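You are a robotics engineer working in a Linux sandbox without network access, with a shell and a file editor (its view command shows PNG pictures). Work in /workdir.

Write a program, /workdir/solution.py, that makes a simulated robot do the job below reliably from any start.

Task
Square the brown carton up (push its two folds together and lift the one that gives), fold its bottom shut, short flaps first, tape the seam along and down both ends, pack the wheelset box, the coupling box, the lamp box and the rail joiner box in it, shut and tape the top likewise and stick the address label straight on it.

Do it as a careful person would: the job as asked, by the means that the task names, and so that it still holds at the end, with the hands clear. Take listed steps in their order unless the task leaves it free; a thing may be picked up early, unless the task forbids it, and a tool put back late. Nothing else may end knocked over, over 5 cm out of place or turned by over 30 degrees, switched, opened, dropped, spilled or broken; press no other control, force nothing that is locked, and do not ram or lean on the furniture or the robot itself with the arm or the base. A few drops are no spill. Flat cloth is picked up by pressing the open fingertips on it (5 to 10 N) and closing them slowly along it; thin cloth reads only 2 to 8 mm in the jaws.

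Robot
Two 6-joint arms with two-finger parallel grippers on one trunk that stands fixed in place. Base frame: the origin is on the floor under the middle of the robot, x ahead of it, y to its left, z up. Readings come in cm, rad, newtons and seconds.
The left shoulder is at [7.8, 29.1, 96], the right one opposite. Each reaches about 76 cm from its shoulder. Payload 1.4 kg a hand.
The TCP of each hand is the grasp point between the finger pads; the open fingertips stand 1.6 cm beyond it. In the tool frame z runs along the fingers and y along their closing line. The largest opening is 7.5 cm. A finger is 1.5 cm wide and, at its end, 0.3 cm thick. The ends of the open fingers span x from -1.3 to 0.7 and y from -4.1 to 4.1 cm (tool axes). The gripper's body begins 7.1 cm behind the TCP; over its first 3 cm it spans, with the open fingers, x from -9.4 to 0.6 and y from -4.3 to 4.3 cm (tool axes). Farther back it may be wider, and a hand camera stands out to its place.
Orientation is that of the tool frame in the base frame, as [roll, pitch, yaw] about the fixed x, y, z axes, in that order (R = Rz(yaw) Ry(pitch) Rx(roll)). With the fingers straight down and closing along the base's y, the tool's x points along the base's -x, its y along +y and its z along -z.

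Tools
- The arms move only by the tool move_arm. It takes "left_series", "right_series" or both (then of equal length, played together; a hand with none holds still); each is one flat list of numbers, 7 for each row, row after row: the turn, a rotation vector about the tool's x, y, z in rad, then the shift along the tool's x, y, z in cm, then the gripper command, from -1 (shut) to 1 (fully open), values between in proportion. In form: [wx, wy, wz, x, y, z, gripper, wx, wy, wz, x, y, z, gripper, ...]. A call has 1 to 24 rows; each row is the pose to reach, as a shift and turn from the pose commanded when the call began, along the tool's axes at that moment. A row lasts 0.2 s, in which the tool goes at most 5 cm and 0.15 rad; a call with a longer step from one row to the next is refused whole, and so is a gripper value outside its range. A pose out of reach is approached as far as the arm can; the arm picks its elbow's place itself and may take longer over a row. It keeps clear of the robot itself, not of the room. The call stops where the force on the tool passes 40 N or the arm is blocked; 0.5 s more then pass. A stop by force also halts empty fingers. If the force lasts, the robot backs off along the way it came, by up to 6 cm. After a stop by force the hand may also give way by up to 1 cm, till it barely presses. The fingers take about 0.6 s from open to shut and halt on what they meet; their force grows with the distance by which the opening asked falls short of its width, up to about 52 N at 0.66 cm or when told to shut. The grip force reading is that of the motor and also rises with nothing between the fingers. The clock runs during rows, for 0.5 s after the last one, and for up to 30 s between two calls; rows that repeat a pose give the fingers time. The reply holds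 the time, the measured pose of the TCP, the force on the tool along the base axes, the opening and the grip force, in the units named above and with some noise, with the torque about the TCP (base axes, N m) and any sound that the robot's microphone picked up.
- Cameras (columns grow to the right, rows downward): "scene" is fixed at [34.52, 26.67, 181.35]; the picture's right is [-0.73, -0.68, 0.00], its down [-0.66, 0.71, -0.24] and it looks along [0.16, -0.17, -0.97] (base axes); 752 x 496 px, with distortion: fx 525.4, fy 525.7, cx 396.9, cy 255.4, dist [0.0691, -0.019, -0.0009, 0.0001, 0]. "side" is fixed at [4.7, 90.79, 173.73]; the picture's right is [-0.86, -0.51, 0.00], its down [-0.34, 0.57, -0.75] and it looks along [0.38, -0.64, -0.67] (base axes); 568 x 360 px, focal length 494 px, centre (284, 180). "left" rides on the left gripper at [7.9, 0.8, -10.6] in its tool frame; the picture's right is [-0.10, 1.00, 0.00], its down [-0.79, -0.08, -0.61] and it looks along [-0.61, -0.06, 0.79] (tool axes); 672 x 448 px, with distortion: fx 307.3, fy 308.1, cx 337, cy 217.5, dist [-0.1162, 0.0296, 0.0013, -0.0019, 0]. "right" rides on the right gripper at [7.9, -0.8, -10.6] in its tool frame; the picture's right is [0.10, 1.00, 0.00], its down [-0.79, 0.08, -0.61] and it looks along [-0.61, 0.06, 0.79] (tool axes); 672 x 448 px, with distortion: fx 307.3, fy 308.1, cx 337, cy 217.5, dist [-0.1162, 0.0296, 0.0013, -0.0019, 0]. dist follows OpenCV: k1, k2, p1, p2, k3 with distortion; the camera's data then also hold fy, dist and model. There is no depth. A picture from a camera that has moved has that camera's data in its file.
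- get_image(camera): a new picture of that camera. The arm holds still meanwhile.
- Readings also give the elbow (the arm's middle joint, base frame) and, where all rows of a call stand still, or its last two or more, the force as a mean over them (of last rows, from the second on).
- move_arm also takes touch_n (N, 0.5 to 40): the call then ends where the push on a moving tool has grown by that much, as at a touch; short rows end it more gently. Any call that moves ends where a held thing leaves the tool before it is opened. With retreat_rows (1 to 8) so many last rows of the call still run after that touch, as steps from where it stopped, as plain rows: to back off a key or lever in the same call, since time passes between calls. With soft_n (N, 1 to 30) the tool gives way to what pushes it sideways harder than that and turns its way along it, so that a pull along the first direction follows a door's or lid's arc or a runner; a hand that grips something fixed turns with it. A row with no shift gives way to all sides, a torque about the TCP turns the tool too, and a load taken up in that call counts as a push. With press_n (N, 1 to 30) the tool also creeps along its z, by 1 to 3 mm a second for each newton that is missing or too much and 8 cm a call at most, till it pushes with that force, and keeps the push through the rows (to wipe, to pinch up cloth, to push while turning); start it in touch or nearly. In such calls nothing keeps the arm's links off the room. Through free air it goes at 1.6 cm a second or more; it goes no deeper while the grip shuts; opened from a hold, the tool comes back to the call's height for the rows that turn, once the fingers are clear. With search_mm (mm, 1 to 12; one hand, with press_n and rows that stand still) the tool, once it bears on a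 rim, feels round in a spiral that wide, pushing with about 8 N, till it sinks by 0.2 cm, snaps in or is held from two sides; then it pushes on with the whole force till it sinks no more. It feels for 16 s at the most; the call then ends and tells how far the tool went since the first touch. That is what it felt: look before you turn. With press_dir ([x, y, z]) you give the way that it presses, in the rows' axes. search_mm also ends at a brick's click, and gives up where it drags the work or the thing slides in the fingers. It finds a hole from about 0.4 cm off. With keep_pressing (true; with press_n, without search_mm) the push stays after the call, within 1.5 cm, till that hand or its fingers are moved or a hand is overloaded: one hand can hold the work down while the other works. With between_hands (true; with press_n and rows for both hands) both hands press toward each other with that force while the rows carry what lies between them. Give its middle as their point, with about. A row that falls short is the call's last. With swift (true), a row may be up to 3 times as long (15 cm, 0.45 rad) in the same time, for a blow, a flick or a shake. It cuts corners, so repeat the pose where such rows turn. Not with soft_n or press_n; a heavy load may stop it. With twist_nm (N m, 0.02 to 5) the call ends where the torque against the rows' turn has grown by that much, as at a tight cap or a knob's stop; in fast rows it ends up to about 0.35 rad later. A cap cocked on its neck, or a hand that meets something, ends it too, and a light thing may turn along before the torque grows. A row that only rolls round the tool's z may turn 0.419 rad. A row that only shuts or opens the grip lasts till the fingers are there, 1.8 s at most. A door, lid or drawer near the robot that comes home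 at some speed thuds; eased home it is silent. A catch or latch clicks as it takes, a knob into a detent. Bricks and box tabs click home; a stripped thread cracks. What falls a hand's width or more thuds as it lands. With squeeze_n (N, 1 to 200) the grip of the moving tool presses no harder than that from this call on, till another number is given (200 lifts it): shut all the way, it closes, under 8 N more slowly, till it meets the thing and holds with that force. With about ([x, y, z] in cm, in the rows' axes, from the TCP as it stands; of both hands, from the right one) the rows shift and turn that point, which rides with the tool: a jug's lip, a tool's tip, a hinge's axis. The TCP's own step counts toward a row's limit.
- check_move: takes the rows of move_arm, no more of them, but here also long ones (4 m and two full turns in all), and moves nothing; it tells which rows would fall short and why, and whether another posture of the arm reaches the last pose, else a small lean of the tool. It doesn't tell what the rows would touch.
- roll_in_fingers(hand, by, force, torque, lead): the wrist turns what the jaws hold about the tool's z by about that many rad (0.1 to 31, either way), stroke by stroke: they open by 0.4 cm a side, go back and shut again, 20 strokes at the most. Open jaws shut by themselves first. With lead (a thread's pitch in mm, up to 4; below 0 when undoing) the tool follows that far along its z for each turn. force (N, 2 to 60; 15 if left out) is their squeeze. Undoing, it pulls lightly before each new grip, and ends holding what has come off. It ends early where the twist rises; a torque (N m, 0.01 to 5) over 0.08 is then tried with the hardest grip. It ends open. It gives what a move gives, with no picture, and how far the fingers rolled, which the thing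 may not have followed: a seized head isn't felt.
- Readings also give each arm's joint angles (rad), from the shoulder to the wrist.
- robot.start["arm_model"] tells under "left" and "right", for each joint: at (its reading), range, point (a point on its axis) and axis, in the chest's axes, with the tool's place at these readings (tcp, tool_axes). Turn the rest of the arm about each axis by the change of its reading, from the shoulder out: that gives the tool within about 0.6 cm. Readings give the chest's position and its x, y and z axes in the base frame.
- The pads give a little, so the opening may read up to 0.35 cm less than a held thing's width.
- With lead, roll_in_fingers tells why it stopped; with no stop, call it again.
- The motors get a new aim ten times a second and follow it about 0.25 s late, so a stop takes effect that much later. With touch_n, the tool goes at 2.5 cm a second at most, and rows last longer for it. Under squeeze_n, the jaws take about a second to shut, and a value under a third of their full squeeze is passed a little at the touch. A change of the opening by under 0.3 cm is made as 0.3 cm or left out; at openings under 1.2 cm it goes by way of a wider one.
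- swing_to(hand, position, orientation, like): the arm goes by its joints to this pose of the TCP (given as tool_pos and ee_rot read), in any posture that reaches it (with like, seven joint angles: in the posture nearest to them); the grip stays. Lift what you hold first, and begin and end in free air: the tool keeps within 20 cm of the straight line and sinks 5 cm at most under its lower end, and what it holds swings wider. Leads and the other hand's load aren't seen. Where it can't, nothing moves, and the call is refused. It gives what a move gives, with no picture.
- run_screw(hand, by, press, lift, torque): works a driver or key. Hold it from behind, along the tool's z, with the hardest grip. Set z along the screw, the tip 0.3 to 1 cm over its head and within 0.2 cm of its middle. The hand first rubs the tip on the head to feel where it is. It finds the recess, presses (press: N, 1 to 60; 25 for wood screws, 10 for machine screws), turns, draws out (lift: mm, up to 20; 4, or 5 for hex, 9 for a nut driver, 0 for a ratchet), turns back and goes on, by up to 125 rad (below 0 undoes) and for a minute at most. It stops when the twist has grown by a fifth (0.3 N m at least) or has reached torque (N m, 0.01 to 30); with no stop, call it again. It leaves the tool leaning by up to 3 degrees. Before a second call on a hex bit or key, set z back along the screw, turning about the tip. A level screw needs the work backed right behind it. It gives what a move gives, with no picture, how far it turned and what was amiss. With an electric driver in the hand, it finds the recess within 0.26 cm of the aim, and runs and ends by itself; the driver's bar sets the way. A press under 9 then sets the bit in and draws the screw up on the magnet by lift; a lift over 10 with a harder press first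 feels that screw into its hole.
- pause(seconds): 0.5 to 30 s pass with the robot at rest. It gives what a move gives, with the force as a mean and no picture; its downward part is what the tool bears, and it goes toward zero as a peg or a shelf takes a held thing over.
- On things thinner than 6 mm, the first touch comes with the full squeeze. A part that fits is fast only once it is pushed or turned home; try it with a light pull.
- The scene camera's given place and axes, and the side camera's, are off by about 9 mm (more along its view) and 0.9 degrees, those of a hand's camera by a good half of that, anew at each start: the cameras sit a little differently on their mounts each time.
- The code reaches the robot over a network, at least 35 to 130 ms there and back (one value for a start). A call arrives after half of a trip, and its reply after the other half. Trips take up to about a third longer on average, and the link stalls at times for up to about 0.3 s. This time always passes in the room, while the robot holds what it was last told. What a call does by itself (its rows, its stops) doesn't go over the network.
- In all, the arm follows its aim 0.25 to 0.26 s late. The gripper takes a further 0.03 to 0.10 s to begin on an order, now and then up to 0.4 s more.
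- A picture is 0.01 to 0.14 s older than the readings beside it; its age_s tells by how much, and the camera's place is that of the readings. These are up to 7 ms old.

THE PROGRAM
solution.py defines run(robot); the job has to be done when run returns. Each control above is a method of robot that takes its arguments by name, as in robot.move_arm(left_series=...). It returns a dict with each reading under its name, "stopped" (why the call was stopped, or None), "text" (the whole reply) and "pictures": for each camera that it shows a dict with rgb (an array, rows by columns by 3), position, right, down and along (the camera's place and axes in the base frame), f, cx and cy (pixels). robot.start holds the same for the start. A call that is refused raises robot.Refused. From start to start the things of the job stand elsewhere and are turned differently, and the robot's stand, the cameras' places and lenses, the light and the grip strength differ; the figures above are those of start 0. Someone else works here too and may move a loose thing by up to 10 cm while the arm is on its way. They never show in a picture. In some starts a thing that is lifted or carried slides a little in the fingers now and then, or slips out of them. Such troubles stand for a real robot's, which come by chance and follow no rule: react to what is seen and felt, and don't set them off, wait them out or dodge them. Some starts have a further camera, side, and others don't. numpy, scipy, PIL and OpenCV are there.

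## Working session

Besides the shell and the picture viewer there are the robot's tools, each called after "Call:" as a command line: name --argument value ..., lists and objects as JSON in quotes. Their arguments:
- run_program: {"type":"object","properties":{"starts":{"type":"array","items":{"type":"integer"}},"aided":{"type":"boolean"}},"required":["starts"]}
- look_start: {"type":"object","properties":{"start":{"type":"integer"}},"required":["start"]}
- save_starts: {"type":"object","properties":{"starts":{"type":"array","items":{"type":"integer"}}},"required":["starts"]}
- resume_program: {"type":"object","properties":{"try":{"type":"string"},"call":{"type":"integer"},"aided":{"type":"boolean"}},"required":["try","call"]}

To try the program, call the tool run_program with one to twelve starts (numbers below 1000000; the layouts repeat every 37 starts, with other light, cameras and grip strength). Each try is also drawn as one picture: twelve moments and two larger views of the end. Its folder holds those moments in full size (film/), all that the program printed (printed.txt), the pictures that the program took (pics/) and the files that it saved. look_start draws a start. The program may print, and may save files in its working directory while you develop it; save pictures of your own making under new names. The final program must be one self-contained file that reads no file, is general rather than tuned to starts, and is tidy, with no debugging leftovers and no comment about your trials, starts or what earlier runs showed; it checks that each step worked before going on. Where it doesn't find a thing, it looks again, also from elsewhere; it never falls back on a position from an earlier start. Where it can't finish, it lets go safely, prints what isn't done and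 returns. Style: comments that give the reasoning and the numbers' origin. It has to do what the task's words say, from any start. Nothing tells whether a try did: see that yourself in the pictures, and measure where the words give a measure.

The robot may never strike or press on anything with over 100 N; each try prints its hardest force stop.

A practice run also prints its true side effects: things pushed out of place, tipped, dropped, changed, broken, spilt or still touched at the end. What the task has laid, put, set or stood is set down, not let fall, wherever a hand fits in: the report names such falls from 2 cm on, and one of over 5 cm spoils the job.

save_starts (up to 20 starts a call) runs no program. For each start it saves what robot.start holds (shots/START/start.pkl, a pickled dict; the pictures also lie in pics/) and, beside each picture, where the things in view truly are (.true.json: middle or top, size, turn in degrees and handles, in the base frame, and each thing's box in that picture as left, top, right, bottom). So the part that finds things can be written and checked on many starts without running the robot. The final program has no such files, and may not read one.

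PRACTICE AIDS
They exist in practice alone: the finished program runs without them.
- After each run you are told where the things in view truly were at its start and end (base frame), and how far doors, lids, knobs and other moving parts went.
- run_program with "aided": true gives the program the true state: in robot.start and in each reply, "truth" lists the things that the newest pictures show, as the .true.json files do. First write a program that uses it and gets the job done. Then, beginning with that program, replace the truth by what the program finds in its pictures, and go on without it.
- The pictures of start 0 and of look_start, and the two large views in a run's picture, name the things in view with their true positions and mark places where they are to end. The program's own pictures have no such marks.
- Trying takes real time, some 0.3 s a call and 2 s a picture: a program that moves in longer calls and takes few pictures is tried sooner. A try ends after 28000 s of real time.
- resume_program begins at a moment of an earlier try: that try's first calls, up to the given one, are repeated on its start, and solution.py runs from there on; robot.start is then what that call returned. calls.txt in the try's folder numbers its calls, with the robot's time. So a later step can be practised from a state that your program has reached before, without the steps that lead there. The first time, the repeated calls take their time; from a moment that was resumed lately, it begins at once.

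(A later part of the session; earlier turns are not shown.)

```bash
cd /workdir && cat src/c_rig.py
```

```text
# ---------------------------------------------------------------------------------------
# Moving the hands
# ---------------------------------------------------------------------------------------

WIDE = 7.5          # the largest opening
NOTHING = vec(0, 0, 0)

# A waypoint: where the hand's working point is to be, the tool's axes, the force that the
# point is to exert there, and the opening (None leaves it as it is).
Goal = namedtuple("Goal", "p R push gap", defaults=(NOTHING, None))


class Hand:
    def __init__(self, name, side):
        self.name, self.side = name, side
        self.gap = WIDE           # the opening last asked for
        self.point = NOTHING      # the working point, in the tool's axes from the fingertips
        self.source = None        # where it took a box from
        self.take(None, (), None)

    def take(self, name, cargo, refuge, weight=(NOTHING, NOTHING)):
        """Cargo is the thing as balls; the refuge a goal where it is out of the way."""
        self.holds, self.cargo, self.refuge, self.weight = name, cargo, refuge, weight

    def let_go(self):
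        self.take(None, (), None)
        self.work_with(NOTHING)

    def read(self, reply):
        self.R = Rotation.from_euler("xyz", reply[self.name + "_ee_rot"]).as_matrix()
        self.tip = vec(*reply[self.name + "_tool_pos"]) + TIP * self.R[:, 2]
        self.width = reply[self.name + "_gripper_width"]

    @property
    def p(self):
        """Where the working point is, by the readings."""
        return self.tip + self.R @ self.point

    @property
    def joints(self):
        return inverse(self.side, self.tip, self.R)[0]

    def restart(self):
        """The robot takes the measured pose as its new command after a stop."""
        self.command = self.tip, self.R
        self.goal = Goal(self.p, self.R)

    def work_with(self, point):
        self.goal = self.goal._replace(p=self.goal.p + self.goal.R @ (point - self.point))
        self.point = point

    def command_for(self, goal):
        return brace(self.side, goal.p - goal.R @ self.point, goal.R,
                     [self.weight, (self.point, -goal.push)])

    def bulk(self, joints, gap=None):
        return bulk(self.side, joints, self.gap if gap is None else gap, self.cargo)

    def covers(self):
        """Blocks that stand for this arm where it may hide something from a camera."""
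        links = forward(self.side, self.joints)[2]
        upper = np.linspace(TURRET * (1, self.side, 1), links[0], 5)
        parts = [((-4.4, 0, -11), (5.5, 5.5, 3)), ((-4.4, 0, -18), (3.6, 3.6, 4)),
                 ((5.5, 0, -13.2), (5.2, 2, 2))]
        for y in (-self.width / 2 - 0.5, self.width / 2 + 0.5):
            parts += [((-1.5, y, -1.5), (2.5, 0.7, 1.7)), ((-3.5, y, -5.5), (4.5, 1.5, 2.5))]
        return ([Block(self.tip + self.R @ middle, self.R, vec(*half)) for middle, half in parts]
                + [Block(p, LEVEL, vec(3.8, 3.8, 3.8)) for p in (*links, *upper)])


class Rig:
    """The two arms, and what they have to keep clear of."""

    def __init__(self, robot):
        self.robot = robot
        self.left, self.right = self.hands = Hand("left", 1), Hand("right", -1)
        self.obstacles = {}
        self.heard = Counter()
        self.read(robot.start)
        for hand in self.hands:
            hand.restart()

    def read(self, reply):
        for hand in self.hands:
            hand.read(reply)
        for sounds in re.findall(r"heard: (.*)", reply["text"]):
            self.heard.update(re.findall(r"\w+", sounds))

    def other(self, hand):
        return self.right if hand is self.left else self.left

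    def blocks(self, without=()):
        return [b for name, group in self.obstacles.items() if name not in without for b in group]

    def pause(self, seconds):
        self.read(self.robot.pause(seconds=seconds))

    def send(self, goals, **options):
        """Plays one row for each goal. Tells whether a touch ended it; any other stop snags."""
        rows = {hand: [] for hand in goals}
        last = {hand: hand.command for hand in goals}
        for step in zip(*goals.values()):
            ahead = {hand: hand.command_for(goal) for hand, goal in zip(goals, step)}
            # Bracing can lengthen a row beyond the 5 cm and 0.15 rad allowed.
            parts = max(int(max(length(ahead[h][0] - last[h][0]) / 4.6,
                                length(rotvec(last[h][1].T @ ahead[h][1])) / 0.145)) + 1 for h in goals)
            for hand, goal in zip(goals, step):
                (p0, R0), (p1, R1) = last[hand], ahead[hand]
                rows[hand] += [(p0 + (p1 - p0) * share, blend(R0, R1, share), goal)
                               for share in np.arange(1, parts + 1) / parts]
            last = ahead
        for first in range(0, len(next(iter(rows.values()))), 24):
            series = {}
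            for hand in goals:
                p0, R0 = hand.command
                series[hand.name + "_series"] = [
                    float(number) for p, R, goal in rows[hand][first:first + 24]
                    for number in (*rotvec(R0.T @ R), *((p - TIP * R[:, 2] - p0) @ R0 + TIP * Z),
                                   np.clip(2 * goal.gap / WIDE - 1, -1, 1))]
            reply = self.robot.move_arm(**series, **options)
            self.read(reply)
            for hand in goals:
                p, R, hand.goal = rows[hand][first:first + 24][-1]
                hand.command, hand.gap = (p, R), hand.goal.gap
            if reply["stopped"]:
                for hand in self.hands:
                    hand.restart()
                if "touch_n" in options:
                    return True
                raise Snag("a move was stopped: " + reply["stopped"][:60])
            short = [hand for hand in goals if re.search(
                rf"^{hand.name}.*(out of reach|would meet)", reply["text"], re.MULTILINE)]
            for hand in short:
                hand.restart()
            if short:
                raise Snag(f"the {short[0].name} hand fell short of its pose")
        return False

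    def move(self, paths, step=1.5, **options):
        """Takes the hands together through their goals, along straight lines of step cm a row."""
        goals = {hand: [hand.goal._replace(gap=hand.gap)] for hand in paths}
        for targets in zip(*paths.values()):
            starts = [goals[hand][-1] for hand in paths]
            # The force changes by 3 N a row at the most, so that it doesn't come as a blow.
            count = max(int(max(length(b.p - a.p) / step, length(b.push - a.push) / 3,
                                length(rotvec(a.R.T @ b.R)) / min(0.08 * step, 0.13))) + 1
                        for a, b in zip(starts, targets))
            for hand, a, b in zip(paths, starts, targets):
                gap = a.gap if b.gap is None else b.gap
                goals[hand] += [Goal(a.p + (b.p - a.p) * share, blend(a.R, b.R, share),
                                     a.push + (b.push - a.push) * share, a.gap + (gap - a.gap) * share)
                                for share in np.arange(1, count + 1) / count]
        return self.send({hand: rows[1:] for hand, rows in goals.items()}, **options)

    def go(self, hand, *goals, **options):
        return self.move({hand: goals}, **options)

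    def shift(self, hand, *offsets, **options):
        """Moves the hand by these offsets from its last goal, and lets its push go."""
        p, R = hand.goal[:2]
        return self.go(hand, *[Goal(p + offset, R) for offset in offsets], **options)

    def grip(self, hand, gap, **options):
        self.send({hand: [hand.goal._replace(gap=gap)] * 3}, **options)

    def settle(self, hand, goal, within=0.1):
        """Goes to a goal in free air and takes out what the joints' friction leaves over."""
        self.go(hand, goal, step=1)
        for _ in range(2):
            if length(goal.p - hand.p) > within:
                self.go(hand, goal._replace(p=hand.goal.p + 0.8 * (goal.p - hand.p)))

    def feel(self, goals, before=1.0, beyond=2.0, stride=0.4):
        """Edges the hands along their pushes till they meet something near their goals, and
        leaves them bearing on it. Gives how much farther off it was, averaged over the hands.

        The force reading is swamped by friction, but a hand that stops following is plain.
        """
        ways = {hand: goal.push / length(goal.push) for hand, goal in goals.items()}

        def at(depth):
            return {hand: [goal._replace(p=goal.p + ways[hand] * depth, push=NOTHING)]
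                    for hand, goal in goals.items()}

        def reached():
            return np.mean([(hand.p - goal.p) @ ways[hand] for hand, goal in goals.items()])

        # The run-up turns the joints' friction the way it will act from here on.
        self.move({hand: far + at(-before)[hand] for hand, far in at(-before - 1).items()}, step=0.8)
        last = reached()
        lag = np.clip(-before - last, 0, 0.4)
        for depth in np.arange(stride - before, beyond, stride):
            self.move(at(depth))
            if reached() - last < 0.45 * stride:
                offset = reached() + lag
                self.move({hand: [goal._replace(p=goal.p + ways[hand] * offset)]
                           for hand, goal in goals.items()})
                return offset
            last = reached()
        raise Snag("nothing was felt where it should be")

    def travel(self, goals):
        """Takes the hands to their goals, one after the other, clear of everything known."""
        for order in (list(goals), list(goals)[::-1]):
            routes = self.routes({hand: goals[hand] for hand in order})
            if routes:
                for hand, rows in routes.items():
                    self.send({hand: rows})
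                return
        raise Snag("there is no free way for the " + " and ".join(h.name for h in goals) + " hand")

    def routes(self, goals):
        postures = {hand: hand.joints for hand in self.hands}
        routes = {}
        for hand, goal in goals.items():
            gap = hand.gap if goal.gap is None else goal.gap
            end, room = inverse(hand.side, goal.p - goal.R @ hand.point, goal.R)
            if room < -0.04:
                raise Snag(f"the {hand.name} hand can't reach {goal.p.round()}")
            other = self.other(hand)
            route = find_route(postures[hand], end, partial(hand.bulk, gap=max(gap, hand.width)),
                               self.blocks(), other.bulk(postures[other]))
            if route is None:
                return None
            postures[hand] = end
            # Rows as long as a row may be, evenly spaced along the route.
            joints = np.vstack([np.linspace(a, b, 40) for a, b in zip(route, route[1:])])
            tips, axes, _ = forward(hand.side, joints)
            turns = length(rotvec(np.swapaxes(axes[:-1], 1, 2) @ axes[1:]))
            way = np.cumsum([0, *np.maximum(length(np.diff(tips, axis=0)) / 4, turns / 0.13) + 1e-9])
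            marks = np.linspace(0, way[-1], int(way[-1]) + 2)[1:]
            tips, axes, _ = forward(hand.side, np.column_stack([np.interp(marks, way, q) for q in joints.T]))
            routes[hand] = [Goal(tip + R @ hand.point, R, NOTHING, gap) for tip, R in zip(tips, axes)]
        return routes

    def ease(self, hand, goals, without=()):
        """1 if the arm has 8 degrees of room in its joints and 1.5 cm of air at all these
        goals; less as it gets tight, below 0 where it doesn't work."""
        axes = np.array([goal.R for goal in goals])
        joints, room = inverse(hand.side, np.array([g.p for g in goals]) - axes @ hand.point, axes)
        middles, radii = hand.bulk(joints, goals[0].gap)
        air = (distances(middles, self.blocks(("bench", *without))) - radii[:, None]).min()
        return min(np.degrees(room.min()) / 8, air / 1.5, 1)

    def choose(self, hand, styles, goals_of, without=()):
        """The first style of doing something that is easy for the arm, or else the easiest."""
        best = None, -np.inf
        for style in styles:
            ease = self.ease(hand, goals_of(style), without)
            if ease == 1:
                return style
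            best = max(best, (style, ease), key=lambda pair: pair[1])
        return best[0]
```

```bash
cd /workdir && cat src/d_vision.py
```

```text
# ---------------------------------------------------------------------------------------
# Seeing: a thing is found by laying its outline and colours over the picture
# ---------------------------------------------------------------------------------------

# Hue (degrees) of each colour, and how far it may stray under a colour cast.
HUES = {"red": (0, 16), "orange": (31, 12), "yellow": (50, 14), "green": (140, 45),
        "blue": (218, 22)}
DIRECTIONS = 12   # edges are sorted into so many directions


class Shape:
    """What a thing looks like in its own axes: solid blocks, edges and coloured spots."""

    def __init__(self):
        self.blocks, self.points, self.tangents, self.spots = [], [], [], {}

    def edge(self, start, end, spacing=0.7):
        count = int(length(end - start) / spacing) + 1
        shares = (np.arange(count)[:, None] + 0.5) / count
        self.points.append(start + (end - start) * shares)
        self.tangents.append(np.tile((end - start) / length(end - start), (count, 1)))

    def outline(self, corners, spacing=0.7):
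        for start, end in zip(corners, np.roll(corners, 1, axis=0)):
            self.edge(start, end, spacing)

    def ring(self, middle, radius):
        self.outline([middle + radius * vec(cos(a), sin(a), 0) for a in range(0, 360, 12)])

    def sheet(self, corner, a, b, open_start=False, open_end=False):
        """A rectangle of card that spans a and b from its corner. An end that runs on into
        the next sheet is open: it shows no edge."""
        self.edge(corner, corner + b)
        self.edge(corner + a, corner + a + b)
        for start, is_open in ((corner, open_start), (corner + b, open_end)):
            if not is_open:
                self.edge(start, start + a)
        u, v = a / length(a), b / length(b)
        self.blocks.append(Block(corner + (a + b) / 2, np.column_stack([u, v, np.cross(u, v)]),
                                 vec(length(a), length(b), 0.03) / 2))

    def cuboid(self, middle, size, spacing=0.7):
        half = vec(*size) / 2
        top = middle + half * np.array([(1, 1, 1), (1, -1, 1), (-1, -1, 1), (-1, 1, 1)])
        self.outline(top, spacing)
        self.outline(top - Z * size[2], spacing)
        for corner in top:
            self.edge(corner, corner - Z * size[2], spacing)
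        self.blocks.append(Block(vec(*middle), LEVEL, half))

    def paint(self, colour, xs, ys, zs):
        grid = np.stack(np.meshgrid(xs, ys, zs), -1).reshape(-1, 3)
        self.spots[colour] = np.vstack([self.spots.get(colour, grid[:0]), grid])


def hidden(points, eye, blocks, slack=0.25):
    """Which points have a block between them and the eye, not counting one they lie on."""
    if not blocks:
        return np.zeros(len(points), bool)
    start, halves = in_blocks(points, blocks)
    ray = in_blocks(eye, blocks)[0] - start
    distance = length(ray)
    ray /= distance[..., None]
    ray[np.abs(ray) < 1e-6] = 1e-6
    a, b = (-halves - start) / ray, (halves - start) / ray
    enters, leaves = np.minimum(a, b).max(-1), np.maximum(a, b).min(-1)
    return ((leaves > np.maximum(enters, slack)) & (leaves < distance)).any(-1)


class View:
    """One picture, freed of distortion, with maps of its edges and colours."""

    def __init__(self, picture, covers=(), shrink=1):
        self.eye = vec(*picture["position"])
        self.axes = np.array([picture[name] for name in ("right", "down", "along")], float)
        self.focal = vec(picture["f"], picture.get("fy", picture["f"])) / shrink
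        self.centre = (vec(picture["cx"], picture["cy"]) + 0.5) / shrink - 0.5
        self.covers = list(covers)
        lens = np.vstack([np.column_stack([np.diag(self.focal), self.centre]), Z])
        distortion = vec(*picture.get("dist", [0] * 5))
        rgb = cv2.resize(picture["rgb"], None, fx=1 / shrink, fy=1 / shrink, interpolation=cv2.INTER_AREA)
        filled = cv2.undistort(np.ones(rgb.shape[:2], np.float32), lens, distortion)
        self.filled = cv2.erode(filled, np.ones((7, 7)), borderValue=0)
        self.rgb = rgb = cv2.undistort(rgb, lens, distortion)
        self.hue, self.saturation, self.value = cv2.split(
            cv2.cvtColor(cv2.GaussianBlur(rgb, (0, 0), 0.8).astype(np.float32) / 255,
                         cv2.COLOR_RGB2HSV))

        # Logarithms make an edge as strong in shadow as in light. Card on wood differs
        # more in tint than in brightness, so the two tints count double.
        red, green, blue = cv2.split(np.log(rgb.astype(np.float32) + 15))
        layers = [cv2.GaussianBlur(layer, (0, 0), blur) for layer, blur in (
            ((red + green + blue) / 3, 0.7), (2 * (red - green), 1.2), (2 * (green - blue), 1.2))]
        slopes = np.array([np.gradient(layer) for layer in layers])
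        across = [np.sqrt(((slopes[:, 0] * float(cos(a)) - slopes[:, 1] * float(sin(a))) ** 2).sum(0))
                  for a in np.arange(DIRECTIONS) * 180 / DIRECTIONS]
        # An edge changes the picture across itself but not along itself. A step of 2 % a
        # pixel counts half, so that faint card edges weigh nearly as much as black on white.
        excess = [np.maximum(across[k] - across[k - DIRECTIONS // 2], 0) for k in range(DIRECTIONS)]
        self.edges = np.array([cv2.GaussianBlur(e / (e + 0.02), (0, 0), 0.7) for e in excess])
        # Where the edges lie amid others, as in print, a match says little.
        self.edges -= np.array([cv2.blur(e, (11, 11)) for e in self.edges]) * 0.5
        # A cut edge shows its flutes, a pattern that changes the picture in every direction.
        busy = np.min([cv2.GaussianBlur(slope, (0, 0), 1.3) for slope in across], 0)
        busy = np.maximum(busy - 1.2 * np.median(busy), 0)
        self.colours = {"flutes": busy / (busy + 0.015)}

    def colour(self, name):
        """From 0 to 1: how well each pixel has this colour."""
        if name not in self.colours:
            saturation, value = self.saturation, self.value
            if name == "white":
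                match = np.clip((0.35 - saturation) * 6, 0, 1) * np.clip((value - 0.4) * 5, 0, 1)
            elif name == "dark":
                match = np.clip((0.45 - value) * 5, 0, 1) * np.clip((0.6 - saturation) * 5, 0, 1)
            elif name == "light":
                match = 1 - self.colour("dark")
            elif name == "slate":
                match = (np.abs(self.hue - 205) < 45) * np.clip(saturation * 8, 0, 1)
            else:
                hue, stray = HUES[name]
                match = (np.exp(-(fold_angle(self.hue - hue) / stray) ** 2)
                         * np.clip(saturation / 0.7, 0, 1))
            self.colours[name] = match.astype(np.float32)
        return self.colours[name]

    def pixels(self, points):
        local = (points - self.eye) @ self.axes.T
        return local[..., :2] / np.maximum(local[..., 2:], 1) * self.focal + self.centre

    def shows(self, points):
        inside = sample(self.filled[None], self.pixels(points), 0) > 0.9
        return inside & ~hidden(points, self.eye, self.covers)

    def readings(self, shape, places, spread=0):
        """What the maps show on the shape's edges, and then on its spots of each colour, at
        each of the places (rows of x, y, z, yaw); with each, which points are in view.

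        What is hidden is worked out at the first place, so the others must lie near it.
        With a spread, an edge may be that many pixels off.
        """
        c, s = cos(places[:, 3:]), sin(places[:, 3:])
        eye = Place(places[0, :3], places[0, 3]).local(self.eye)

        def placed(points):
            x, y, z = points.T
            return np.stack([c * x - s * y, s * x + c * y, z + 0 * c], -1) + places[:, None, :3]

        points, tangents = np.vstack(shape.points), np.vstack(shape.tangents)
        keep = ~hidden(points, eye, shape.blocks)
        points, ahead = placed(points[keep]), placed(points[keep] + tangents[keep] * 0.3)
        uv = self.pixels(points)
        run = self.pixels(ahead) - uv
        direction = np.round(np.arctan2(run[..., 1], run[..., 0]) / np.pi * DIRECTIONS)
        yield sample(self.spread(spread), uv, direction.astype(int) % DIRECTIONS), self.shows(points[0])
        for name, spots in shape.spots.items():
            spots = placed(spots[~hidden(spots, eye, shape.blocks)])
            yield sample(self.colour(name)[None], self.pixels(spots), 0), self.shows(spots[0])

    def match(self, shape, places, spread=0):
        """How well the shape fits at each of the places. What is covered counts a little
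        against a place, or a sliver would fit best."""
        edges, *tints = [(values * clear).sum(-1) / (clear.sum() + 0.15 * (~clear).sum() + 1e-6)
                         for values, clear in self.readings(shape, places, spread)]
        return edges + 0.5 * sum(tints) / max(len(tints), 1)

    def evidence(self, shape, place):
        """For choosing between shapes. It is summed, not averaged: each edge or spot that
        is there counts for a shape, and each that is missing counts against it."""
        edges, *tints = self.readings(shape, np.array([[*place.p, place.yaw]]))
        return (edges[0][0] - 0.15) @ edges[1] + sum(2 * (values[0] - 0.4) @ clear for values, clear in tints)

    def spread(self, reach):
        if reach not in self.colours:
            patch = np.ones((2 * reach + 1,) * 2, np.uint8)
            self.colours[reach] = np.array([cv2.dilate(e, patch) for e in self.edges])
        return self.colours[reach]

    def polish(self, shape, place, step=0.5):
        """Climbs from a place to the best fit nearby; gives that place and its score."""
        radius = length(np.vstack(shape.points)[:, :2]).mean()
        moves = np.array([(x, y, 0, np.degrees(a / radius))
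                          for x in (0, -1, 1) for y in (0, -1, 1) for a in (0, -1, 1)])
        best = np.append(place.p, place.yaw)
        while step > 0.04:
            scores = self.match(shape, best + moves * step)
            best = best + moves[scores.argmax()] * step
            step *= 0.5 if scores.argmax() == 0 else 0.9
        return Place(best[:3], best[3]), scores.max()

    def find(self, shape, guess, reach, swing):
        """The best fit within reach (cm in x and y) and swing (degrees) of a guess."""
        radius = length(np.vstack(shape.points)[:, :2]).mean()
        # A grid whose nearest node is at most three pixels off, tile by tile.
        step = 5 * length(guess.p - self.eye) / self.focal[0]
        yaws = guess.yaw + both_ways(swing, np.degrees(step / radius))
        tile = np.stack(np.meshgrid(*[both_ways(3 * step, step)] * 2, [0]), -1).reshape(-1, 3)
        leads = []
        for x in both_ways(np.broadcast_to(reach, 2)[0] + 3 * step, 7 * step):
            for y in both_ways(np.broadcast_to(reach, 2)[1] + 3 * step, 7 * step):
                for sector in np.array_split(np.sort(yaws), int(swing / 20) + 1):
                    sector = sector[np.argsort(np.abs(sector - sector.mean()))]
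                    places = np.array([(*p, yaw) for yaw in sector for p in guess.p + (x, y, 0) + tile])
                    scores = self.match(shape, places, spread=2)
                    leads.append((scores.max(), places[scores.argmax()]))
        leads.sort(key=lambda lead: -lead[0])
        fits = [self.polish(shape, Place(row[:3], row[3]), step / 2) for _, row in leads[:5]]
        return max(fits, key=lambda fit: fit[1])

    def confirms(self, shape, place, enough, within):
        """Whether the thing is still at its place, and fits nowhere near much better."""
        near, score = self.find(shape, place, 0, 5) if within > 2 else self.polish(shape, place)
        best, best_score = self.find(shape, place, 3 if within > 2 else 10, 5)
        return (score > enough and length(near.p - place.p) < within
                and (length(best.p - place.p) < within or best_score < 1.15 * score))


def both_ways(reach, step):
    """0, then steps to either side as far as reach."""
    count = int(reach / step + 1e-6)
    return np.array(sorted(range(-count, count + 1), key=abs)) * step


def sample(maps, uv, layer):
    """Values of the maps between their pixels."""
    uv = np.clip(uv, 0, vec(*maps.shape[:0:-1]) - 1.001)
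    (u, v), (s, t) = np.moveaxis(uv.astype(int), -1, 0), np.moveaxis(uv % 1, -1, 0)
    return ((maps[layer, v, u] * (1 - s) + maps[layer, v, u + 1] * s) * (1 - t)
            + (maps[layer, v + 1, u] * (1 - s) + maps[layer, v + 1, u + 1] * s) * t)


def box_shape(name, size):
    """A small box about the middle of its foot. White print covers the middle of its top."""
    colour, (long, wide, high) = BOXES[name][0], size
    shape = Shape()
    shape.cuboid(Z * high / 2, (long, wide, high), spacing=0.4)
    along, across = np.linspace(-0.43, 0.43, 7) * long, np.linspace(-0.4, 0.4, 5) * wide
    shape.paint(colour, along, across[[0, -1]], high)
    shape.paint(colour, along[[0, -1]], across, high)
    return shape


def board_shape():
    shape = Shape()
    x, y = BOARD[0] / 2, BOARD[1] / 2
    shape.outline([vec(x, y, 0), vec(x, -y, 0), vec(-x, -y, 0), vec(-x, y, 0)], spacing=1.5)
    shape.paint("slate", np.linspace(1 - x, x - 1, 15), (1 - y, y - 1), 0)
    shape.paint("slate", (1 - x, x - 1), np.linspace(1 - y, y - 1, 7), 0)
    return shape


def label_shape(on_feeder):
    """The label about its middle, the overhanging end toward -x."""
    shape = Shape()
    x, y = LABEL[0] / 2, LABEL[1] / 2
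    shape.outline([vec(x, y, 0), vec(x, -y, 0), vec(-x, -y, 0), vec(-x, y, 0)], spacing=0.4)
    shape.paint("white", np.linspace(0.4 - x, x - 0.4, 9), (0.4 - y, y - 0.4), 0)
    if on_feeder:
        shape.paint("dark", np.linspace(-2, 7.5, 6), (-5, 5), 0)
        shape.paint("dark", (6.6, 7.7), np.linspace(-4, 4, 5), 0)
    return shape


def gun_shape():
    """The tape gun on its side, about the point of the bench under its handle's middle."""
    shape = Shape()
    shape.cuboid(Z * 2.9, (13, 2.2, 3.4))
    shape.paint("red", np.linspace(-6, 6, 12), (-0.4, 0.4), 4.6)
    hub = vec(13, 2.45, 5.5)
    shape.ring(hub, 5.5)
    shape.ring(hub, 3.8)
    shape.paint("red", hub[0] + vec(-2, 0, 2), hub[1] + vec(-2, 0, 2), hub[2])
    shape.ring(vec(23.5, -3.3, 5.5), 1.25)
    return shape


def flat_shape():
    """The flat carton about the middle of its lower long wall; from above only the left
    and the back wall show, with their flaps and the slots between them."""
    shape = Shape()
    left, crease, right = HALF_Y, HALF_Y - 2 * HALF_X, -HALF_Y - 2 * HALF_X
    shape.outline([vec(OPEN, left, 0.9), vec(OPEN, right, 0.9),
                   vec(-OPEN, right, 0.9), vec(-OPEN, left, 0.9)])
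    shape.edge(vec(-OPEN, crease, 1.2), vec(OPEN, crease, 1.2))
    for x in (-LONG_HINGE, LONG_HINGE):
        shape.edge(vec(x, left, 1.2), vec(x, right, 1.2), spacing=2)
    return shape


def fingertip_shape(hand, view):
    """The outline of the last 3 cm of the shut fingers, drawn at the height of their tips."""
    points = np.array([(x, y * thick, -back) for y in (-1, 1) for x, thick, back in (
        (0.6, 0.3, 0), (-0.9, 0.2, 0), (0.6, 0.7, 3), (-3.9, 0.3, 3))])
    rays = hand.tip + points @ hand.R.T - view.eye
    level = view.eye - hand.tip + rays * (hand.tip - view.eye)[2] / rays[:, 2:]
    hull = cv2.convexHull(level[:, :2].astype(np.float32), returnPoints=False)[:, 0]
    shape = Shape()
    for a, b in zip(hull, np.roll(hull, 1)):
        if max(points[a, 2], points[b, 2]) > -3:
            shape.edge(level[a], level[b], spacing=0.2)
    # The finger has a recess of the same shape; only its outline has light all round it.
    rim = np.vstack(shape.points)
    outward = np.cross(np.vstack(shape.tangents), Z)
    outward *= np.sign((outward * (rim - level.mean(0))).sum(1))[:, None]
    shape.spots = {"dark": rim - 0.4 * outward, "light": rim + 0.5 * outward}
    return shape


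class Carton(namedtuple("Carton", "place lying foot_shut shear near far left right taped",
                        defaults=(0, 0, 0, 0, 0, False))):
    """The opened carton. Its place is the middle of its walls. The end that is worked on
    next is up, or faces the robot while it lies; the other end is its foot. Shear is how
    many degrees its corners are out of square, the far (or upper) wall to the left.
    The next four are how far the flaps of the working end are folded."""

    def grounded(self):
        """The same, with its middle at the height that the bench gives it."""
        height = MID_X * cos(self.shear) + CARD / 2 if self.lying else SHUT if self.foot_shut else OPEN
        return self._replace(place=self.place._replace(p=vec(*self.place.p[:2], BENCH + height)))

    def shape(self):
        shape = Shape()
        across, along, up = (ry(-90) if self.lying else LEVEL).T
        slant = across * cos(self.shear) + along * sin(self.shear)
        walls = ((-slant * MID_X, along * MID_Y, LONG_HINGE, self.near),
                 (slant * MID_X, along * MID_Y, LONG_HINGE, self.far),
                 (along * MID_Y, slant * MID_X, SHORT_HINGE, self.left),
                 (-along * MID_Y, slant * MID_X, SHORT_HINGE, self.right))
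        rims = []
        for middle, half, hinge, fold in walls:
            inward = np.cross(up, half) / length(half)
            inward *= -np.sign(inward @ middle)
            foot = hinge if self.foot_shut else hinge + FLAP
            shape.sheet(middle - half - up * foot, 2 * half, up * (foot + hinge), open_end=abs(fold) < 25)
            flap = FLAP * (up * cos(fold) + inward * sin(fold))
            shape.sheet(middle - half * 0.97 + up * hinge, 1.94 * half, flap, open_start=True, open_end=self.taped)
            if flap[2] > 2:
                rims.append(middle + up * hinge + flap + half * np.linspace(-0.9, 0.9, 15)[:, None])
        if rims:
            shape.spots["flutes"] = np.vstack(rims)
        for x in (-TAPE / 2, TAPE / 2) if self.taped else ():
            shape.edge(vec(x, -END, SHUT), vec(x, END, SHUT))
        return shape

    def block(self):
        flaps = min(self.near, self.far, self.left, self.right)
        top, foot = SHUT + FLAP * max(cos(flaps), 0), SHUT if self.foot_shut else OPEN
        long = 2 * (END + MID_X * abs(sin(self.shear)))
        if self.lying:
            return block(self.place, ((foot - top) / 2, 0, 0), (top + foot, long, 2 * MID_X + CARD))
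        return block(self.place, (0, 0, (top - foot) / 2), (2 * MID_X + CARD, long, top + foot))

    def mended(self, view):
        """The same, moved by the little that makes it fit the view."""
        place = view.polish(self.shape(), self.place)[0]
        return self if place.differs(self.place, 1.5, 5) else self._replace(place=place)

    def limits(self, name):
        """Left alone, a flap springs back but doesn't fold any further. A short flap stays
        down under a long one."""
        if name == "shear":
            return -75, 45
        held = name in ("left", "right") and max(self.near, self.far) > 25
        return 70 if held else -15, min(getattr(self, name) + 20, 93)

    def with_angles(self, view, unknown):
        """Tries the unknown angles in turn, and mends the place after each round."""
        carton = self
        for steps in both_ways(100, 5), both_ways(6, 2):
            for name in unknown:
                low, high = self.limits(name)
                angles = [a for a in getattr(carton, name) + steps if low <= a <= high]
                carton = max([carton] + [carton._replace(**{name: a}).grounded() for a in angles],
                             key=lambda c: view.evidence(c.shape(), c.place))
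            carton = carton._replace(place=view.polish(carton.shape(), carton.place)[0])
        return carton

    def fit(self, view, unknown):
        """The carton as the view shows it, and the score."""
        fits = [view.polish(self.shape(), self.place), view.find(self.shape(), self.place, 12, 35)]
        place = fits[int(fits[1][1] > 1.05 * fits[0][1])][0]
        carton = self._replace(place=place)
        if unknown and not self.taped:
            # From above, a flap's lean can pass for a shift of the whole, so both are tried.
            shifts = ([(0, 0)] + [(1.2, 0), (-1.2, 0)] * ("far" in unknown)
                      + [(0, 1.2), (0, -1.2)] * ("left" in unknown))
            carton = max((self._replace(place=Place(place.at(x, y, 0), place.yaw)).with_angles(view, unknown)
                          for x, y in shifts), key=lambda c: view.evidence(c.shape(), c.place))
        return carton, view.polish(carton.shape(), carton.place)[1]
```

```bash
cd /workdir && sed -n 1,520p src/e_job.py
```

```text
# ---------------------------------------------------------------------------------------
# The job
# ---------------------------------------------------------------------------------------

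# For the things that lie about: shape, least score of a true match, middle and size.
THINGS = {
    "board": (board_shape(), 0.4, (0, 0, -BOARD[2] / 2), BOARD),
    "label": (label_shape(True), 0.7, (1.4, 0, -3.75), (14.2, 12, 7.5)),
    "gun": (gun_shape(), 0.45, (9.3, 1.75, 2.9), (30.7, 12.5, 5.8)),
    "flat carton": (flat_shape(), 0.2, (0, -HALF_X, 0.6), (2 * OPEN, 2 * (HALF_X + HALF_Y), 1.2)),
    **{name: (None, 0.42) for name in BOXES},
}
CARTON_SCORE = 0.22
TRIES = 5


def sliding_grasp(tilt, gun, up=0):
    return Goal(gun.at(0, 0, 1 + up), aim(gun.yaw, tilt))


def working_grasp(gun, up=0):
    """4 cm ahead of the handle's middle, with the tool's x toward the gun's nose: only so
    can the wrist roll it through the whole stroke."""
    return Goal(gun.at(4, 0, 0.5 + up), aim(gun.yaw, 0, 180))


# The gun in the working grasp.
ROLLER = vec(19.5, 3.3, -2.4)      # its middle, from the fingertips
ROLLER_RADIUS = 1.25
GUN_WEIGHT = vec(7.5, 0, -1.9), -4.3 * Z
GUN_BALLS = ([(x, 0, -2.4, 2) for x in (-9, -5, -1)]
             + [(9 + 4 * cos(a), -2.45 + 4 * sin(a), z, 1.6) for a in range(0, 360, 45) for z in (-3.8, -1)]
             + [(x, y, z, 1.4) for x, y in ((19.5, 3.3), (17, 1), (15, 2.5)) for z in (-3.9, -0.9)])

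# The carton is worked on with its right end turned toward the right arm, which can then
# reach round to the far flap while the left hand brings the gun from the near side.
WORK_YAW = -22
PACKING_LEAN = 17   # lifts the hand's camera over the short flap

# Where the left and the right fingertips are shown to the scene camera: x, y and azimuth.
SHOWING = (((50, 38, -15), (48, -10, 45)), ((52, 22, -50), (52, 6, 80)), ((44, 20, -30), (42, 4, 60)))


class Job:
    def __init__(self, robot):
        self.robot = robot
        self.rig = Rig(robot)
        self.left, self.right = self.rig.hands
        self.places = {}
        self.carton = None
        self.scene_error = NOTHING, LEVEL
        self.sizes = {name: size for name, (_, size) in BOXES.items()}   # as they lie
        self.attitudes = []    # how else the carton may be lying if a turn goes wrong
        self.way_out = []      # takes the left hand out of the carton
        self.lost = set()      # boxes that have been handled, so that their places are in doubt

    def steps(self):
        """What is to be done, in order."""
        close = (("fold the short flaps of the {}", self.fold_short_flaps),
                 ("fold the long flaps of the {}", self.fold_long_flaps),
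                 ("tape the {}", self.tape))
        return [("find the things", self.survey),
                ("lay the tape gun ready", self.park_gun),
                ("square the carton up", self.square),
                ("stand the carton bottom up", self.stand_up),
                *[(name.format("bottom"), step) for name, step in close],
                ("turn the carton over", self.turn_over),
                *[("pack the " + name, partial(self.pack, name)) for name in BOXES],
                *[(name.format("top"), step) for name, step in close],
                ("put the tape gun back", self.return_gun),
                ("stick the label on", self.stick_label)]

    def attempt(self, step):
        """Every step starts from what it finds, so after a snag it can simply be run again."""
        for tries in range(TRIES):
            try:
                if tries:
                    self.clear_hands()
                    self.take_stock()
                return step()
            except (Snag, self.robot.Refused) as snag:
                if tries == TRIES - 1:
                    raise Snag(str(snag)) from snag
                print(f"Once more, since {snag}.")

    def clear_hands(self):
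        """Lets go of the carton, backs away from it and puts down what is carried."""
        rig = self.rig
        for hand in rig.hands:
            hand.restart()
            if hand.holds in THINGS and hand.holds != "label" and hand.width < 1:
                self.note(hand.holds, self.places[hand.holds])
                hand.let_go()
        pinching = [hand for hand in rig.hands if not hand.holds and 0.12 < hand.width and hand.gap == 0]
        if pinching:
            rig.send({hand: [hand.goal._replace(gap=hand.width + 1.5)] * 3 for hand in pinching})
        way_out, self.way_out = self.way_out, []
        above = [goal for goal in way_out if goal.p[2] > self.left.p[2]]
        if above:
            rig.go(self.left, *above)
        for hand in rig.hands:
            # The best of some short ways: back along the fingers, up, or out to either side.
            ways = [4 * way + 2 * Z for way in (-hand.R[:, 2], Z, Y, -Y, -X)]
            eases = [rig.ease(hand, [Goal(hand.p + way, hand.R)]) for way in ways]
            if rig.ease(hand, [hand.goal]) < 1 and max(eases) > rig.ease(hand, [hand.goal]):
                rig.shift(hand, ways[np.argmax(eases)], step=1)
        if self.left.holds == "gun":
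            self.lay_gun_down()

    def take_stock(self):
        if self.carton:
            self.see_carton("shear", "near", "far", "left", "right")

    def give_up(self):
        for wind_down in (self.clear_hands, self.put_boxes_down, self.rest):
            try:
                wind_down()
            except (Snag, self.robot.Refused) as snag:
                print(f"While letting go: {snag}.")

    # -- Looking ------------------------------------------------------------------------

    def look(self, camera="scene"):
        picture = self.robot.get_image(camera=camera)["pictures"][camera]
        view = View(picture, self.left.covers() + self.right.covers(), 1 if camera == "scene" else 2)
        if camera == "scene":
            self.correct(view)
        return view

    def correct(self, view):
        shift, turned = self.scene_error
        view.eye, view.axes = view.eye + shift, view.axes @ turned.T

    def rest(self, *hands):
        """Takes the hands out of the view: out to the sides, or with a load to its refuge."""
        goals = {hand: hand.refuge if hand.holds else Goal(vec(29, 55 * hand.side, 100), aim(47 * hand.side, 30))
                 for hand in hands or self.rig.hands}
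        goals = {hand: goal for hand, goal in goals.items() if length(goal.p - hand.p) > 3}
        if goals:
            self.rig.travel(goals)

    def note(self, name, place):
        self.places[name] = place
        bulk = ((0, 0, self.sizes[name][2] / 2), self.sizes[name]) if name in BOXES else THINGS[name][2:]
        self.rig.obstacles[name] = [block(place, *bulk)]

    def shape(self, name):
        return box_shape(name, self.sizes[name]) if name in BOXES else THINGS[name][0]

    def note_carton(self, carton):
        self.carton = carton.grounded()
        self.rig.obstacles["carton"] = [self.carton.block()]

    def spot(self, view, name, guesses, reach, swing):
        """Notes the thing's place if the view shows it near one of the guesses."""
        place, score = max((view.find(self.shape(name), guess, reach, swing) for guess in guesses),
                           key=lambda fit: fit[1])
        if name in BOXES and swing == 90:
            # A box that may have fallen can lie on any face, and on the board or beside it.
            place = place._replace(p=vec(*place.p[:2], self.ground(place.p)))
            long, wide, high = BOXES[name][1]
            fits = [(*view.find(box_shape(name, size), place, 2, 90), size, bonus) for size, bonus in (
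                ((long, wide, high), 0.05), ((long, high, wide), 0), ((wide, high, long), 0))]
            place, score, self.sizes[name], _ = max(fits, key=lambda fit: fit[1] + fit[3])
        if score > THINGS[name][1]:
            self.note(name, place)
        return score > THINGS[name][1]

    def ground(self, point):
        """The height of what lies under a point: the carton's floor, the board or the bench."""
        for place, half, height in ((self.carton and self.carton.place, (HALF_X, HALF_Y), 2 * CARD),
                                    (self.places["board"], (BOARD[0] / 2, BOARD[1] / 2), BOARD[2])):
            if place and (np.abs(place.local(point)[:2]) < half).all():
                return BENCH + height
        return BENCH

    def search(self, name):
        """Finds a thing that is no longer where it was: from above, else from the hands."""
        last = self.places[name]
        reach, swing = (22, 90) if name in BOXES else (12, 45)
        self.rest()
        if self.spot(self.look(), name, [last], reach, swing):
            return
        hand = self.left if last.p[1] > 5 else self.right
        toward = last.p - TURRET * (1, hand.side, 1)
        for azimuth in bearing(toward) + vec(0, 25, -25):
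            goal = self.rig.choose(hand, [Goal(last.p + rz(azimuth) @ vec(-back, 0, 22), aim(azimuth, 16 + back))
                                          for back in (9, 15, 21)], lambda goal: [goal])
            self.rig.travel({hand: goal})
            if self.spot(self.look(hand.name), name, [last], 12, swing):
                return
        raise Snag(f"the {name} is not to be found")

    def reach_for(self, name, goals_of, camera):
        """Travels to goals beside a thing, and makes sure that it hasn't been moved since."""
        for _ in range(3):
            before = self.places[name]
            self.rig.travel(goals_of(before))
            # A hand's camera may look 5 degrees past where it is said to.
            if self.look(camera).confirms(self.shape(name), before, 0.8 * THINGS[name][1],
                                          1.2 if camera == "scene" else 2.5):
                return before
            self.search(name)
            if length(self.places[name].p - before.p) < 1:
                self.rig.travel(goals_of(self.places[name]))
                return self.places[name]
        raise Snag(f"the {name} keeps being elsewhere")

    def see_carton(self, *unknown):
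        """Measures the carton's place and the named angles, and tells how it lies."""
        for _ in range(2):
            self.rest()
            view = self.look()
            carton, score = max((guess.fit(view, unknown) for guess in (self.carton, *self.attitudes)),
                                key=lambda fit: view.evidence(fit[0].shape(), fit[0].place))
            if score > CARTON_SCORE * (2 if carton.shape().spots else 1):
                self.attitudes = []
                return self.note_carton(carton)
            unknown = "shear", "near", "far", "left", "right"
        raise Snag("the carton is not to be seen as it should be")

    def approach(self, goals_of):
        """Travels to goals beside the carton, and makes sure that it hasn't been moved."""
        for _ in range(3):
            before = self.carton.place
            self.rig.travel(goals_of(before))
            if self.look().confirms(self.carton.shape(), before, CARTON_SCORE, 0.8):
                return before
            self.see_carton()
            if not self.carton.place.differs(before, 0.8, 3):
                self.rig.travel(goals_of(self.carton.place))
                return self.carton.place
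        raise Snag("the carton keeps being elsewhere")

    def survey(self):
        # Till the things are found, all that is lower than the feeder counts as taken.
        # Behind the work stands the instruction card.
        self.rig.obstacles = {"bench": [Block(vec(100, 0, BENCH - 20), LEVEL, vec(73, 200, 20))],
                              "trunk": [Block(vec(0, 0, 66.5), LEVEL, vec(15, 45, 20))],
                              "card": [Block(vec(80, 25, 95), LEVEL, vec(15, 27, 15))],
                              "unseen": [Block(vec(65, 0, BENCH), LEVEL, vec(35, 70, 9))]}
        self.calibrate()
        self.rest()
        view = self.look()
        found = self.spot(view, "board", [Place(vec(57, -18, BENCH + BOARD[2]), 0)], (12, 16), 35)
        if found:
            board = self.places["board"]
            ends = [Place(board.at(11 * end, 0, LABEL_Z - board.p[2]), board.yaw + 90 - 90 * end)
                    for end in (1, -1)]
            found = (self.spot(view, "label", ends, 6, 15)
                     and all(self.spot(view, name, [board], (20, 10), 30) for name in BOXES))
        if not (found and self.spot(view, "flat carton", [Place(vec(48, 20, BENCH), 0)], (10, 18), 35)):
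            raise Snag("not everything is in view")
        guess = Place(vec(42, 42, BENCH), 0)
        if not self.spot(view, "gun", [guess], (10, 18), 35):
            self.places["gun"] = guess
            self.search("gun")
        del self.rig.obstacles["unseen"]
        self.gun_home = self.places["gun"]
        corners = np.array([board.at(x * BOARD[0] / 2, y * BOARD[1] / 2, 0) for x in (-1, 1) for y in (-1, 1)])
        # There is bench at least as near as the board and the gun's butt, which lie on it.
        self.front = min(corners[:, 0].min(), self.gun_home.at(-6.5, 0, 0)[0])
        self.board_edge = corners[:, 1].max()

    def calibrate(self):
        """The scene camera is a centimetre and a degree off. Show it the fingertips, flat
        side up, over the middle of the work, and correct it so that it agrees with them."""
        self.scene_error = NOTHING, LEVEL
        tips, rays = [], []
        for poses in SHOWING:
            self.rig.travel({hand: Goal(vec(x, y, 93), aim(azimuth, 68, 90 * hand.side), gap=0)
                             for hand, (x, y, azimuth) in zip(self.rig.hands, poses)})
            view = self.look()
            view.covers = []
            for hand in self.rig.hands:
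                place, score = view.find(fingertip_shape(hand, view), Place(hand.tip, 0), 5, 0)
                if score > 0.8:
                    tips.append(hand.tip)
                    rays.append((place.p - view.eye) / length(place.p - view.eye))
        if len(tips) < 2:
            raise Snag("the scene camera doesn't show the fingertips")
        # Least squares for a shift and a turn, each in units of its usual size: 0.3 cm for
        # a fingertip, 0.7 cm and half a degree an axis for the camera.
        terms, misses = [np.eye(6)], [np.zeros(6)]
        for tip, ray in zip(tips, rays):
            across = np.eye(3) - np.outer(ray, ray)
            swung = np.cross(np.eye(3), ray).T * length(tip - view.eye)
            terms.append(np.hstack([across * 0.7, swung * np.radians(0.5)]) / 0.3)
            misses.append(across @ (tip - view.eye) / 0.3)
        error = np.linalg.lstsq(np.vstack(terms), np.hstack(misses), rcond=None)[0]
        self.scene_error = error[:3] * 0.7, turn(error[3:] * np.radians(0.5))

    # -- The tape gun ---------------------------------------------------------------------

    def grasp_gun(self, grasp):
        """Shuts the left hand on the handle; grasp gives its goal for a place of the gun."""
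        rig, hand = self.rig, self.left
        gun = self.reach_for("gun", lambda gun: {hand: grasp(gun, 6)._replace(gap=WIDE)}, "left")
        rig.go(hand, grasp(gun))
        rig.grip(hand, 0, squeeze_n=200)
        if not 1.5 < hand.width < 3:   # the handle is 2.2 cm thick
            self.let_gun_go()
            raise Snag("the fingers missed the gun's handle")
        return gun

    def let_gun_go(self):
        self.rig.grip(self.left, WIDE)
        self.rig.shift(self.left, 6 * Z, step=2.5)

    def slide_gun(self, target):
        """Slides the gun over the bench. It turns about its handle with its nose far from
        the robot, so it goes outward before it turns to the left, and turns back first."""
        def way(gun):
            return gun, Place(target.p, gun.yaw) if target.yaw > gun.yaw else Place(gun.p, target.yaw), target

        tilt = self.rig.choose(self.left, (0, 8, 16, 24), lambda tilt: [
            sliding_grasp(tilt, place, up) for place in way(self.places["gun"]) for up in (0, 6)],
            without=("gun", "flat carton"))
        gun = self.grasp_gun(partial(sliding_grasp, tilt))
        self.rig.go(self.left, *[sliding_grasp(tilt, place) for place in way(gun)[1:]], step=2)
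        self.let_gun_go()
        self.note("gun", target)

    def park_gun(self):
        """Lays the gun out of the carton's way, nose to the left, where the wrist can
        take it from both sides."""
        first = max(50, self.places["flat carton"].p[1] + 22, self.flat_spot().p[1] + 22)
        spots = [Place(vec(self.front + x, first + y, BENCH), yaw)
                 for y in (0, -2, -4) for x in (9, 7.5, 6) for yaw in (98, 103, 108)]

        def grasps(gun):
            return [grasp(gun, up) for grasp in (partial(sliding_grasp, 0), working_grasp) for up in (0, 6)]

        self.gun_park = self.rig.choose(self.left, spots, grasps, without=("gun", "flat carton"))
        self.slide_gun(self.gun_park)

    def return_gun(self):
        self.slide_gun(self.gun_home)

    def take_gun(self):
        hand = self.left
        gun = self.grasp_gun(working_grasp)
        del self.rig.obstacles["gun"]
        hand.take("gun", GUN_BALLS, working_grasp(gun, 6), GUN_WEIGHT)
        self.rig.shift(hand, NOTHING, 6 * Z)
        hand.work_with(ROLLER)
        hand.refuge = hand.goal

    def lay_gun_down(self):
        hand, gun = self.left, self.gun_park
        hand.work_with(NOTHING)
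        self.rig.travel({hand: working_grasp(gun, 5)})
        self.rig.go(hand, working_grasp(gun, 0.5), step=0.8)
        hand.let_go()
        self.rig.go(hand, working_grasp(gun))
        self.let_gun_go()
        self.note("gun", gun)

    # -- Squaring -------------------------------------------------------------------------

    def flat_spot(self):
        """Where both hands get at the folds: the right one needs 4 cm beside the board."""
        return Place(vec(48.5, max(20, self.board_edge + 29), BENCH), -6)

    def drag_flat(self, target):
        """Slides the flat carton with a fingertip on each of its upper walls."""
        def tip(style, place, height, force=0):
            x, y, azimuth, tilt = style
            R = aim(azimuth, tilt)
            return Goal(place.at(x, y, height) - 0.6 * R[:, 0], R, -force * Z, 0)

        styles = {hand: self.rig.choose(
            hand, [(x, y, azimuth, tilt) for tilt in (15, 30, 45) for x in (0, -4)],
            lambda style: [tip(style, place, height) for place in (self.places["flat carton"], target)
                           for height in (1, 5)], without=("flat carton",))
            for hand, y, azimuth in ((self.left, 5, -10), (self.right, -19, 40))}

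        def tips(place, height, force=0):
            return {hand: tip(style, place, height, force) for hand, style in styles.items()}

        flat = self.reach_for("flat carton", partial(tips, height=5), "scene")
        stations = tips(flat, 1.3), tips(flat, 0.9, 6), tips(target, 0.9, 6), tips(target, 1.3), tips(target, 5)
        self.rig.move({hand: [goals[hand] for goals in stations] for hand in styles}, step=1)
        self.note("flat carton", target)
        self.search("flat carton")

    def square(self):
        if self.carton is None:
            self.open_flat()
        self.lean_over()
        self.see_carton("shear")
        if abs(self.carton.shear) > 12:
            raise Snag("the carton doesn't stay square")

    def open_flat(self):
        """The right fingertip has to bear on its fold at the height of the crease, about a
        centimetre above where it bears on the bench; only then do the two layers part.
        Lower, the carton is lifted shut; higher, the fingertip slips over it."""
        height = 0.95
        for _ in range(8):
            if self.places["flat carton"].differs(self.flat_spot(), 2.5, 9):
                self.drag_flat(self.flat_spot())
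            change = self.raise_wall(height)
            if not change:
                return
            height += change
            self.search("flat carton")
        raise Snag("the flat carton doesn't open")

    def raise_wall(self, height):
        """Pushes the folds together and lifts the right one till its wall is upright; the
        left fingertip stands on the bench as a stop. If the carton stays flat, it gives how
        much higher the next try should be."""
        rig, left, right = self.rig, self.left, self.right
        stop_pose = rz(15) @ ry(-12) @ aim(-90, 24, 90)
        low_pose = rz(-12) @ ry(-14) @ rx(30) @ aim(0, 0)
        wall = 2 * HALF_X

        def beside(flat, up=2.2):
            return {left: Goal(flat.at(0.3, HALF_Y + 1.5, up), flat.R @ stop_pose, gap=0),
                    right: Goal(flat.at(0.3, -HALF_Y - wall - 1.5, up), flat.R @ low_pose, gap=0)}

        def squeeze(*stations):
            """Lifts and pushes; gives how far apart the folds then are."""
            rig.move({left: [Goal(stop, left.goal.R, -0.6 * force * along - 6 * Z) for _, force in stations],
                      right: [Goal(start + up * Z, flat.R @ low_pose, force * along) for up, force in stations]},
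                     step=0.5)
            return length(right.tip - left.tip)

        def arc(angle, high_pose):
            # The creases push back with 8 N at first and 4 N at last. Only a harder push,
            # aimed toward the other fold, keeps the lower wall on the bench.
            push = rx(-0.7 * angle) @ Y * np.interp(angle, (35, 70), (12, 7))
            return Goal(start - 0.5 * Z + (along * (1 - cos(angle)) + Z * sin(angle)) * wall,
                        flat.R @ blend(low_pose, high_pose, (angle - 20) / 60), flat.R @ push)

        def let_go(change):
            rig.move({hand: [Goal(hand.tip - hand.goal.R[:, 2], hand.goal.R), goal]
                      for hand, goal in beside(flat, 4).items()})
            return change

        flat = self.reach_for("flat carton", beside, "scene")
        along = flat.R @ Y
        rig.move({hand: [goal._replace(push=-4 * Z)] for hand, goal in beside(flat, 0.2).items()}, step=0.5)
        rig.go(left, Goal(left.tip, left.goal.R, -6 * Z))
        rig.settle(right, Goal(right.tip + height * Z, right.goal.R), within=0.07)
        rig.shift(right, 3.6 * along, step=0.5)
        stop, start = left.tip, right.tip
        flat_length = squeeze((1, 4), (2.5, 4))
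        # The creases give at 10 to 16 N.
        if flat_length < 2 * HALF_Y + wall - 1.5 or squeeze((2.5, 10), (2.5, 19)) < flat_length - 2.5:
            return let_go(-0.2)
        squeeze((2.5, 12))
        high_pose = rig.choose(right, [rz(5) @ ry(-a) @ rx(b) @ aim(0, 0) for a, b in ((32, 32), (38, 37), (44, 42))],
                               lambda pose: [arc(a, pose) for a in (50, 90)], without=("flat carton",))
        rig.go(right, arc(20, high_pose), arc(35, high_pose), step=1)
        # With the wall raised by 35 degrees, the folds are 1.6 cm closer than when flat;
        # the harder push adds 0.5 cm to that in the readings.
        closer = flat_length - length(right.tip - left.tip)
        if not 1.1 < closer < 3.5:
            rig.go(right, arc(15, high_pose), Goal(start, flat.R @ low_pose, along * 2), step=1)
            return let_go(0.16 if closer < 2 else -0.12)
        # The stop has to make way for the left wall. Friction on the bench takes over.
        bear = flat.R @ vec(0, 2, -11)
        rig.go(right, *[arc(a, high_pose) for a in range(45, 80, 10)], arc(82, high_pose)._replace(push=bear), step=1.2)
        rig.go(left, Goal(stop + 0.5 * Z + along, left.goal.R), Goal(stop + 3 * Z + 4 * along, left.goal.R))
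        rig.go(right, arc(90, high_pose)._replace(push=bear), step=1.2)
        del rig.obstacles["flat carton"]
        self.note_carton(Carton(Place(start + along * (wall + HALF_Y + 0.3) - flat.R @ X * 0.3, flat.yaw), True, False))
        return 0

    def lean_over(self):
        """The creases spring back by about 50 degrees. So the carton is leant 45 degrees
        past square by a fingertip on its upper wall, and kept so while they creep."""
        rig, left, right = self.rig, self.left, self.right
        place, begin = self.carton.place, int(90 + self.carton.shear)
        pose = place.R @ ry(-25) @ aim(-90, 20, 90)
        # The creases of the lower wall lie one card up, and the fingertip two more above that.
        pivot = vec(*place.at(0, -2 - HALF_X * sin(self.carton.shear), 0)[:2], BENCH + 2 * CARD)

        def on_top(angle, radius):
            return Goal(pivot + place.R @ vec(0, -cos(angle), sin(angle)) * radius, pose, gap=0)

        top = on_top(begin, 2 * HALF_X)
        rig.travel({left: top._replace(p=top.p + 3 * Z)})
        pivot += (0.3 - rig.feel({left: top._replace(p=top.p + 0.3 * Z, push=-5 * Z)})) * Z
        if length(right.tip - place.p) < 20:
            rig.shift(right, 1.5 * Z - place.R @ Y * 3)
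        rig.go(left, *[on_top(a, 13.9) for a in range(begin, 125, 10)], on_top(130, 14.1), on_top(136, 14.1), step=1.2)
        rig.pause(10)
        rig.go(left, *[on_top(a, 14.3) for a in (130, 120, 110, 100, 88)], on_top(88, 18), step=1.2)
        self.note_carton(self.carton._replace(shear=0))

    # -- Turning --------------------------------------------------------------------------

    def tumble(self, grip, radius, after):
        """A quarter turn, near side up. The carton is pinched between two fingertips on its
        end walls, at grip (x and z), off its centre of mass toward the side that is to come
        up. Lifted by radius, it swings round under its own weight; it is set down as after.
        """
        after = after.grounded()
        end = Place(after.place.at(grip[1], 0, -grip[0]), after.place.yaw)
        # Swinging, the far side reaches out by the radius, which must stay short of the card.
        high = Place(vec(min(end.p[0] - 2, 61 - radius), end.p[1], BENCH + radius + 0.6), end.yaw)

        def path(place):
            start = Place(place.at(grip[0], 0, grip[1]), place.yaw)
            return [start, Place(start.p + (high.p - start.p) * (0.4, 0.15, 0.5), start.yaw), high,
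                    Place(end.p + end.R @ vec(-1.5, 0, 1.2), end.yaw), Place(end.p + 0.1 * Z, end.yaw)]

        # 4 N hold the carton's 1 N with room to spare, and still let it swing.
        self.attitudes = [after, self.carton._replace(place=after.place).grounded()]
        self.carry(path, 4)
        self.note_carton(after)
        self.see_carton()
        if self.carton.lying != after.lying:
            raise Snag("the carton has swung back")
```

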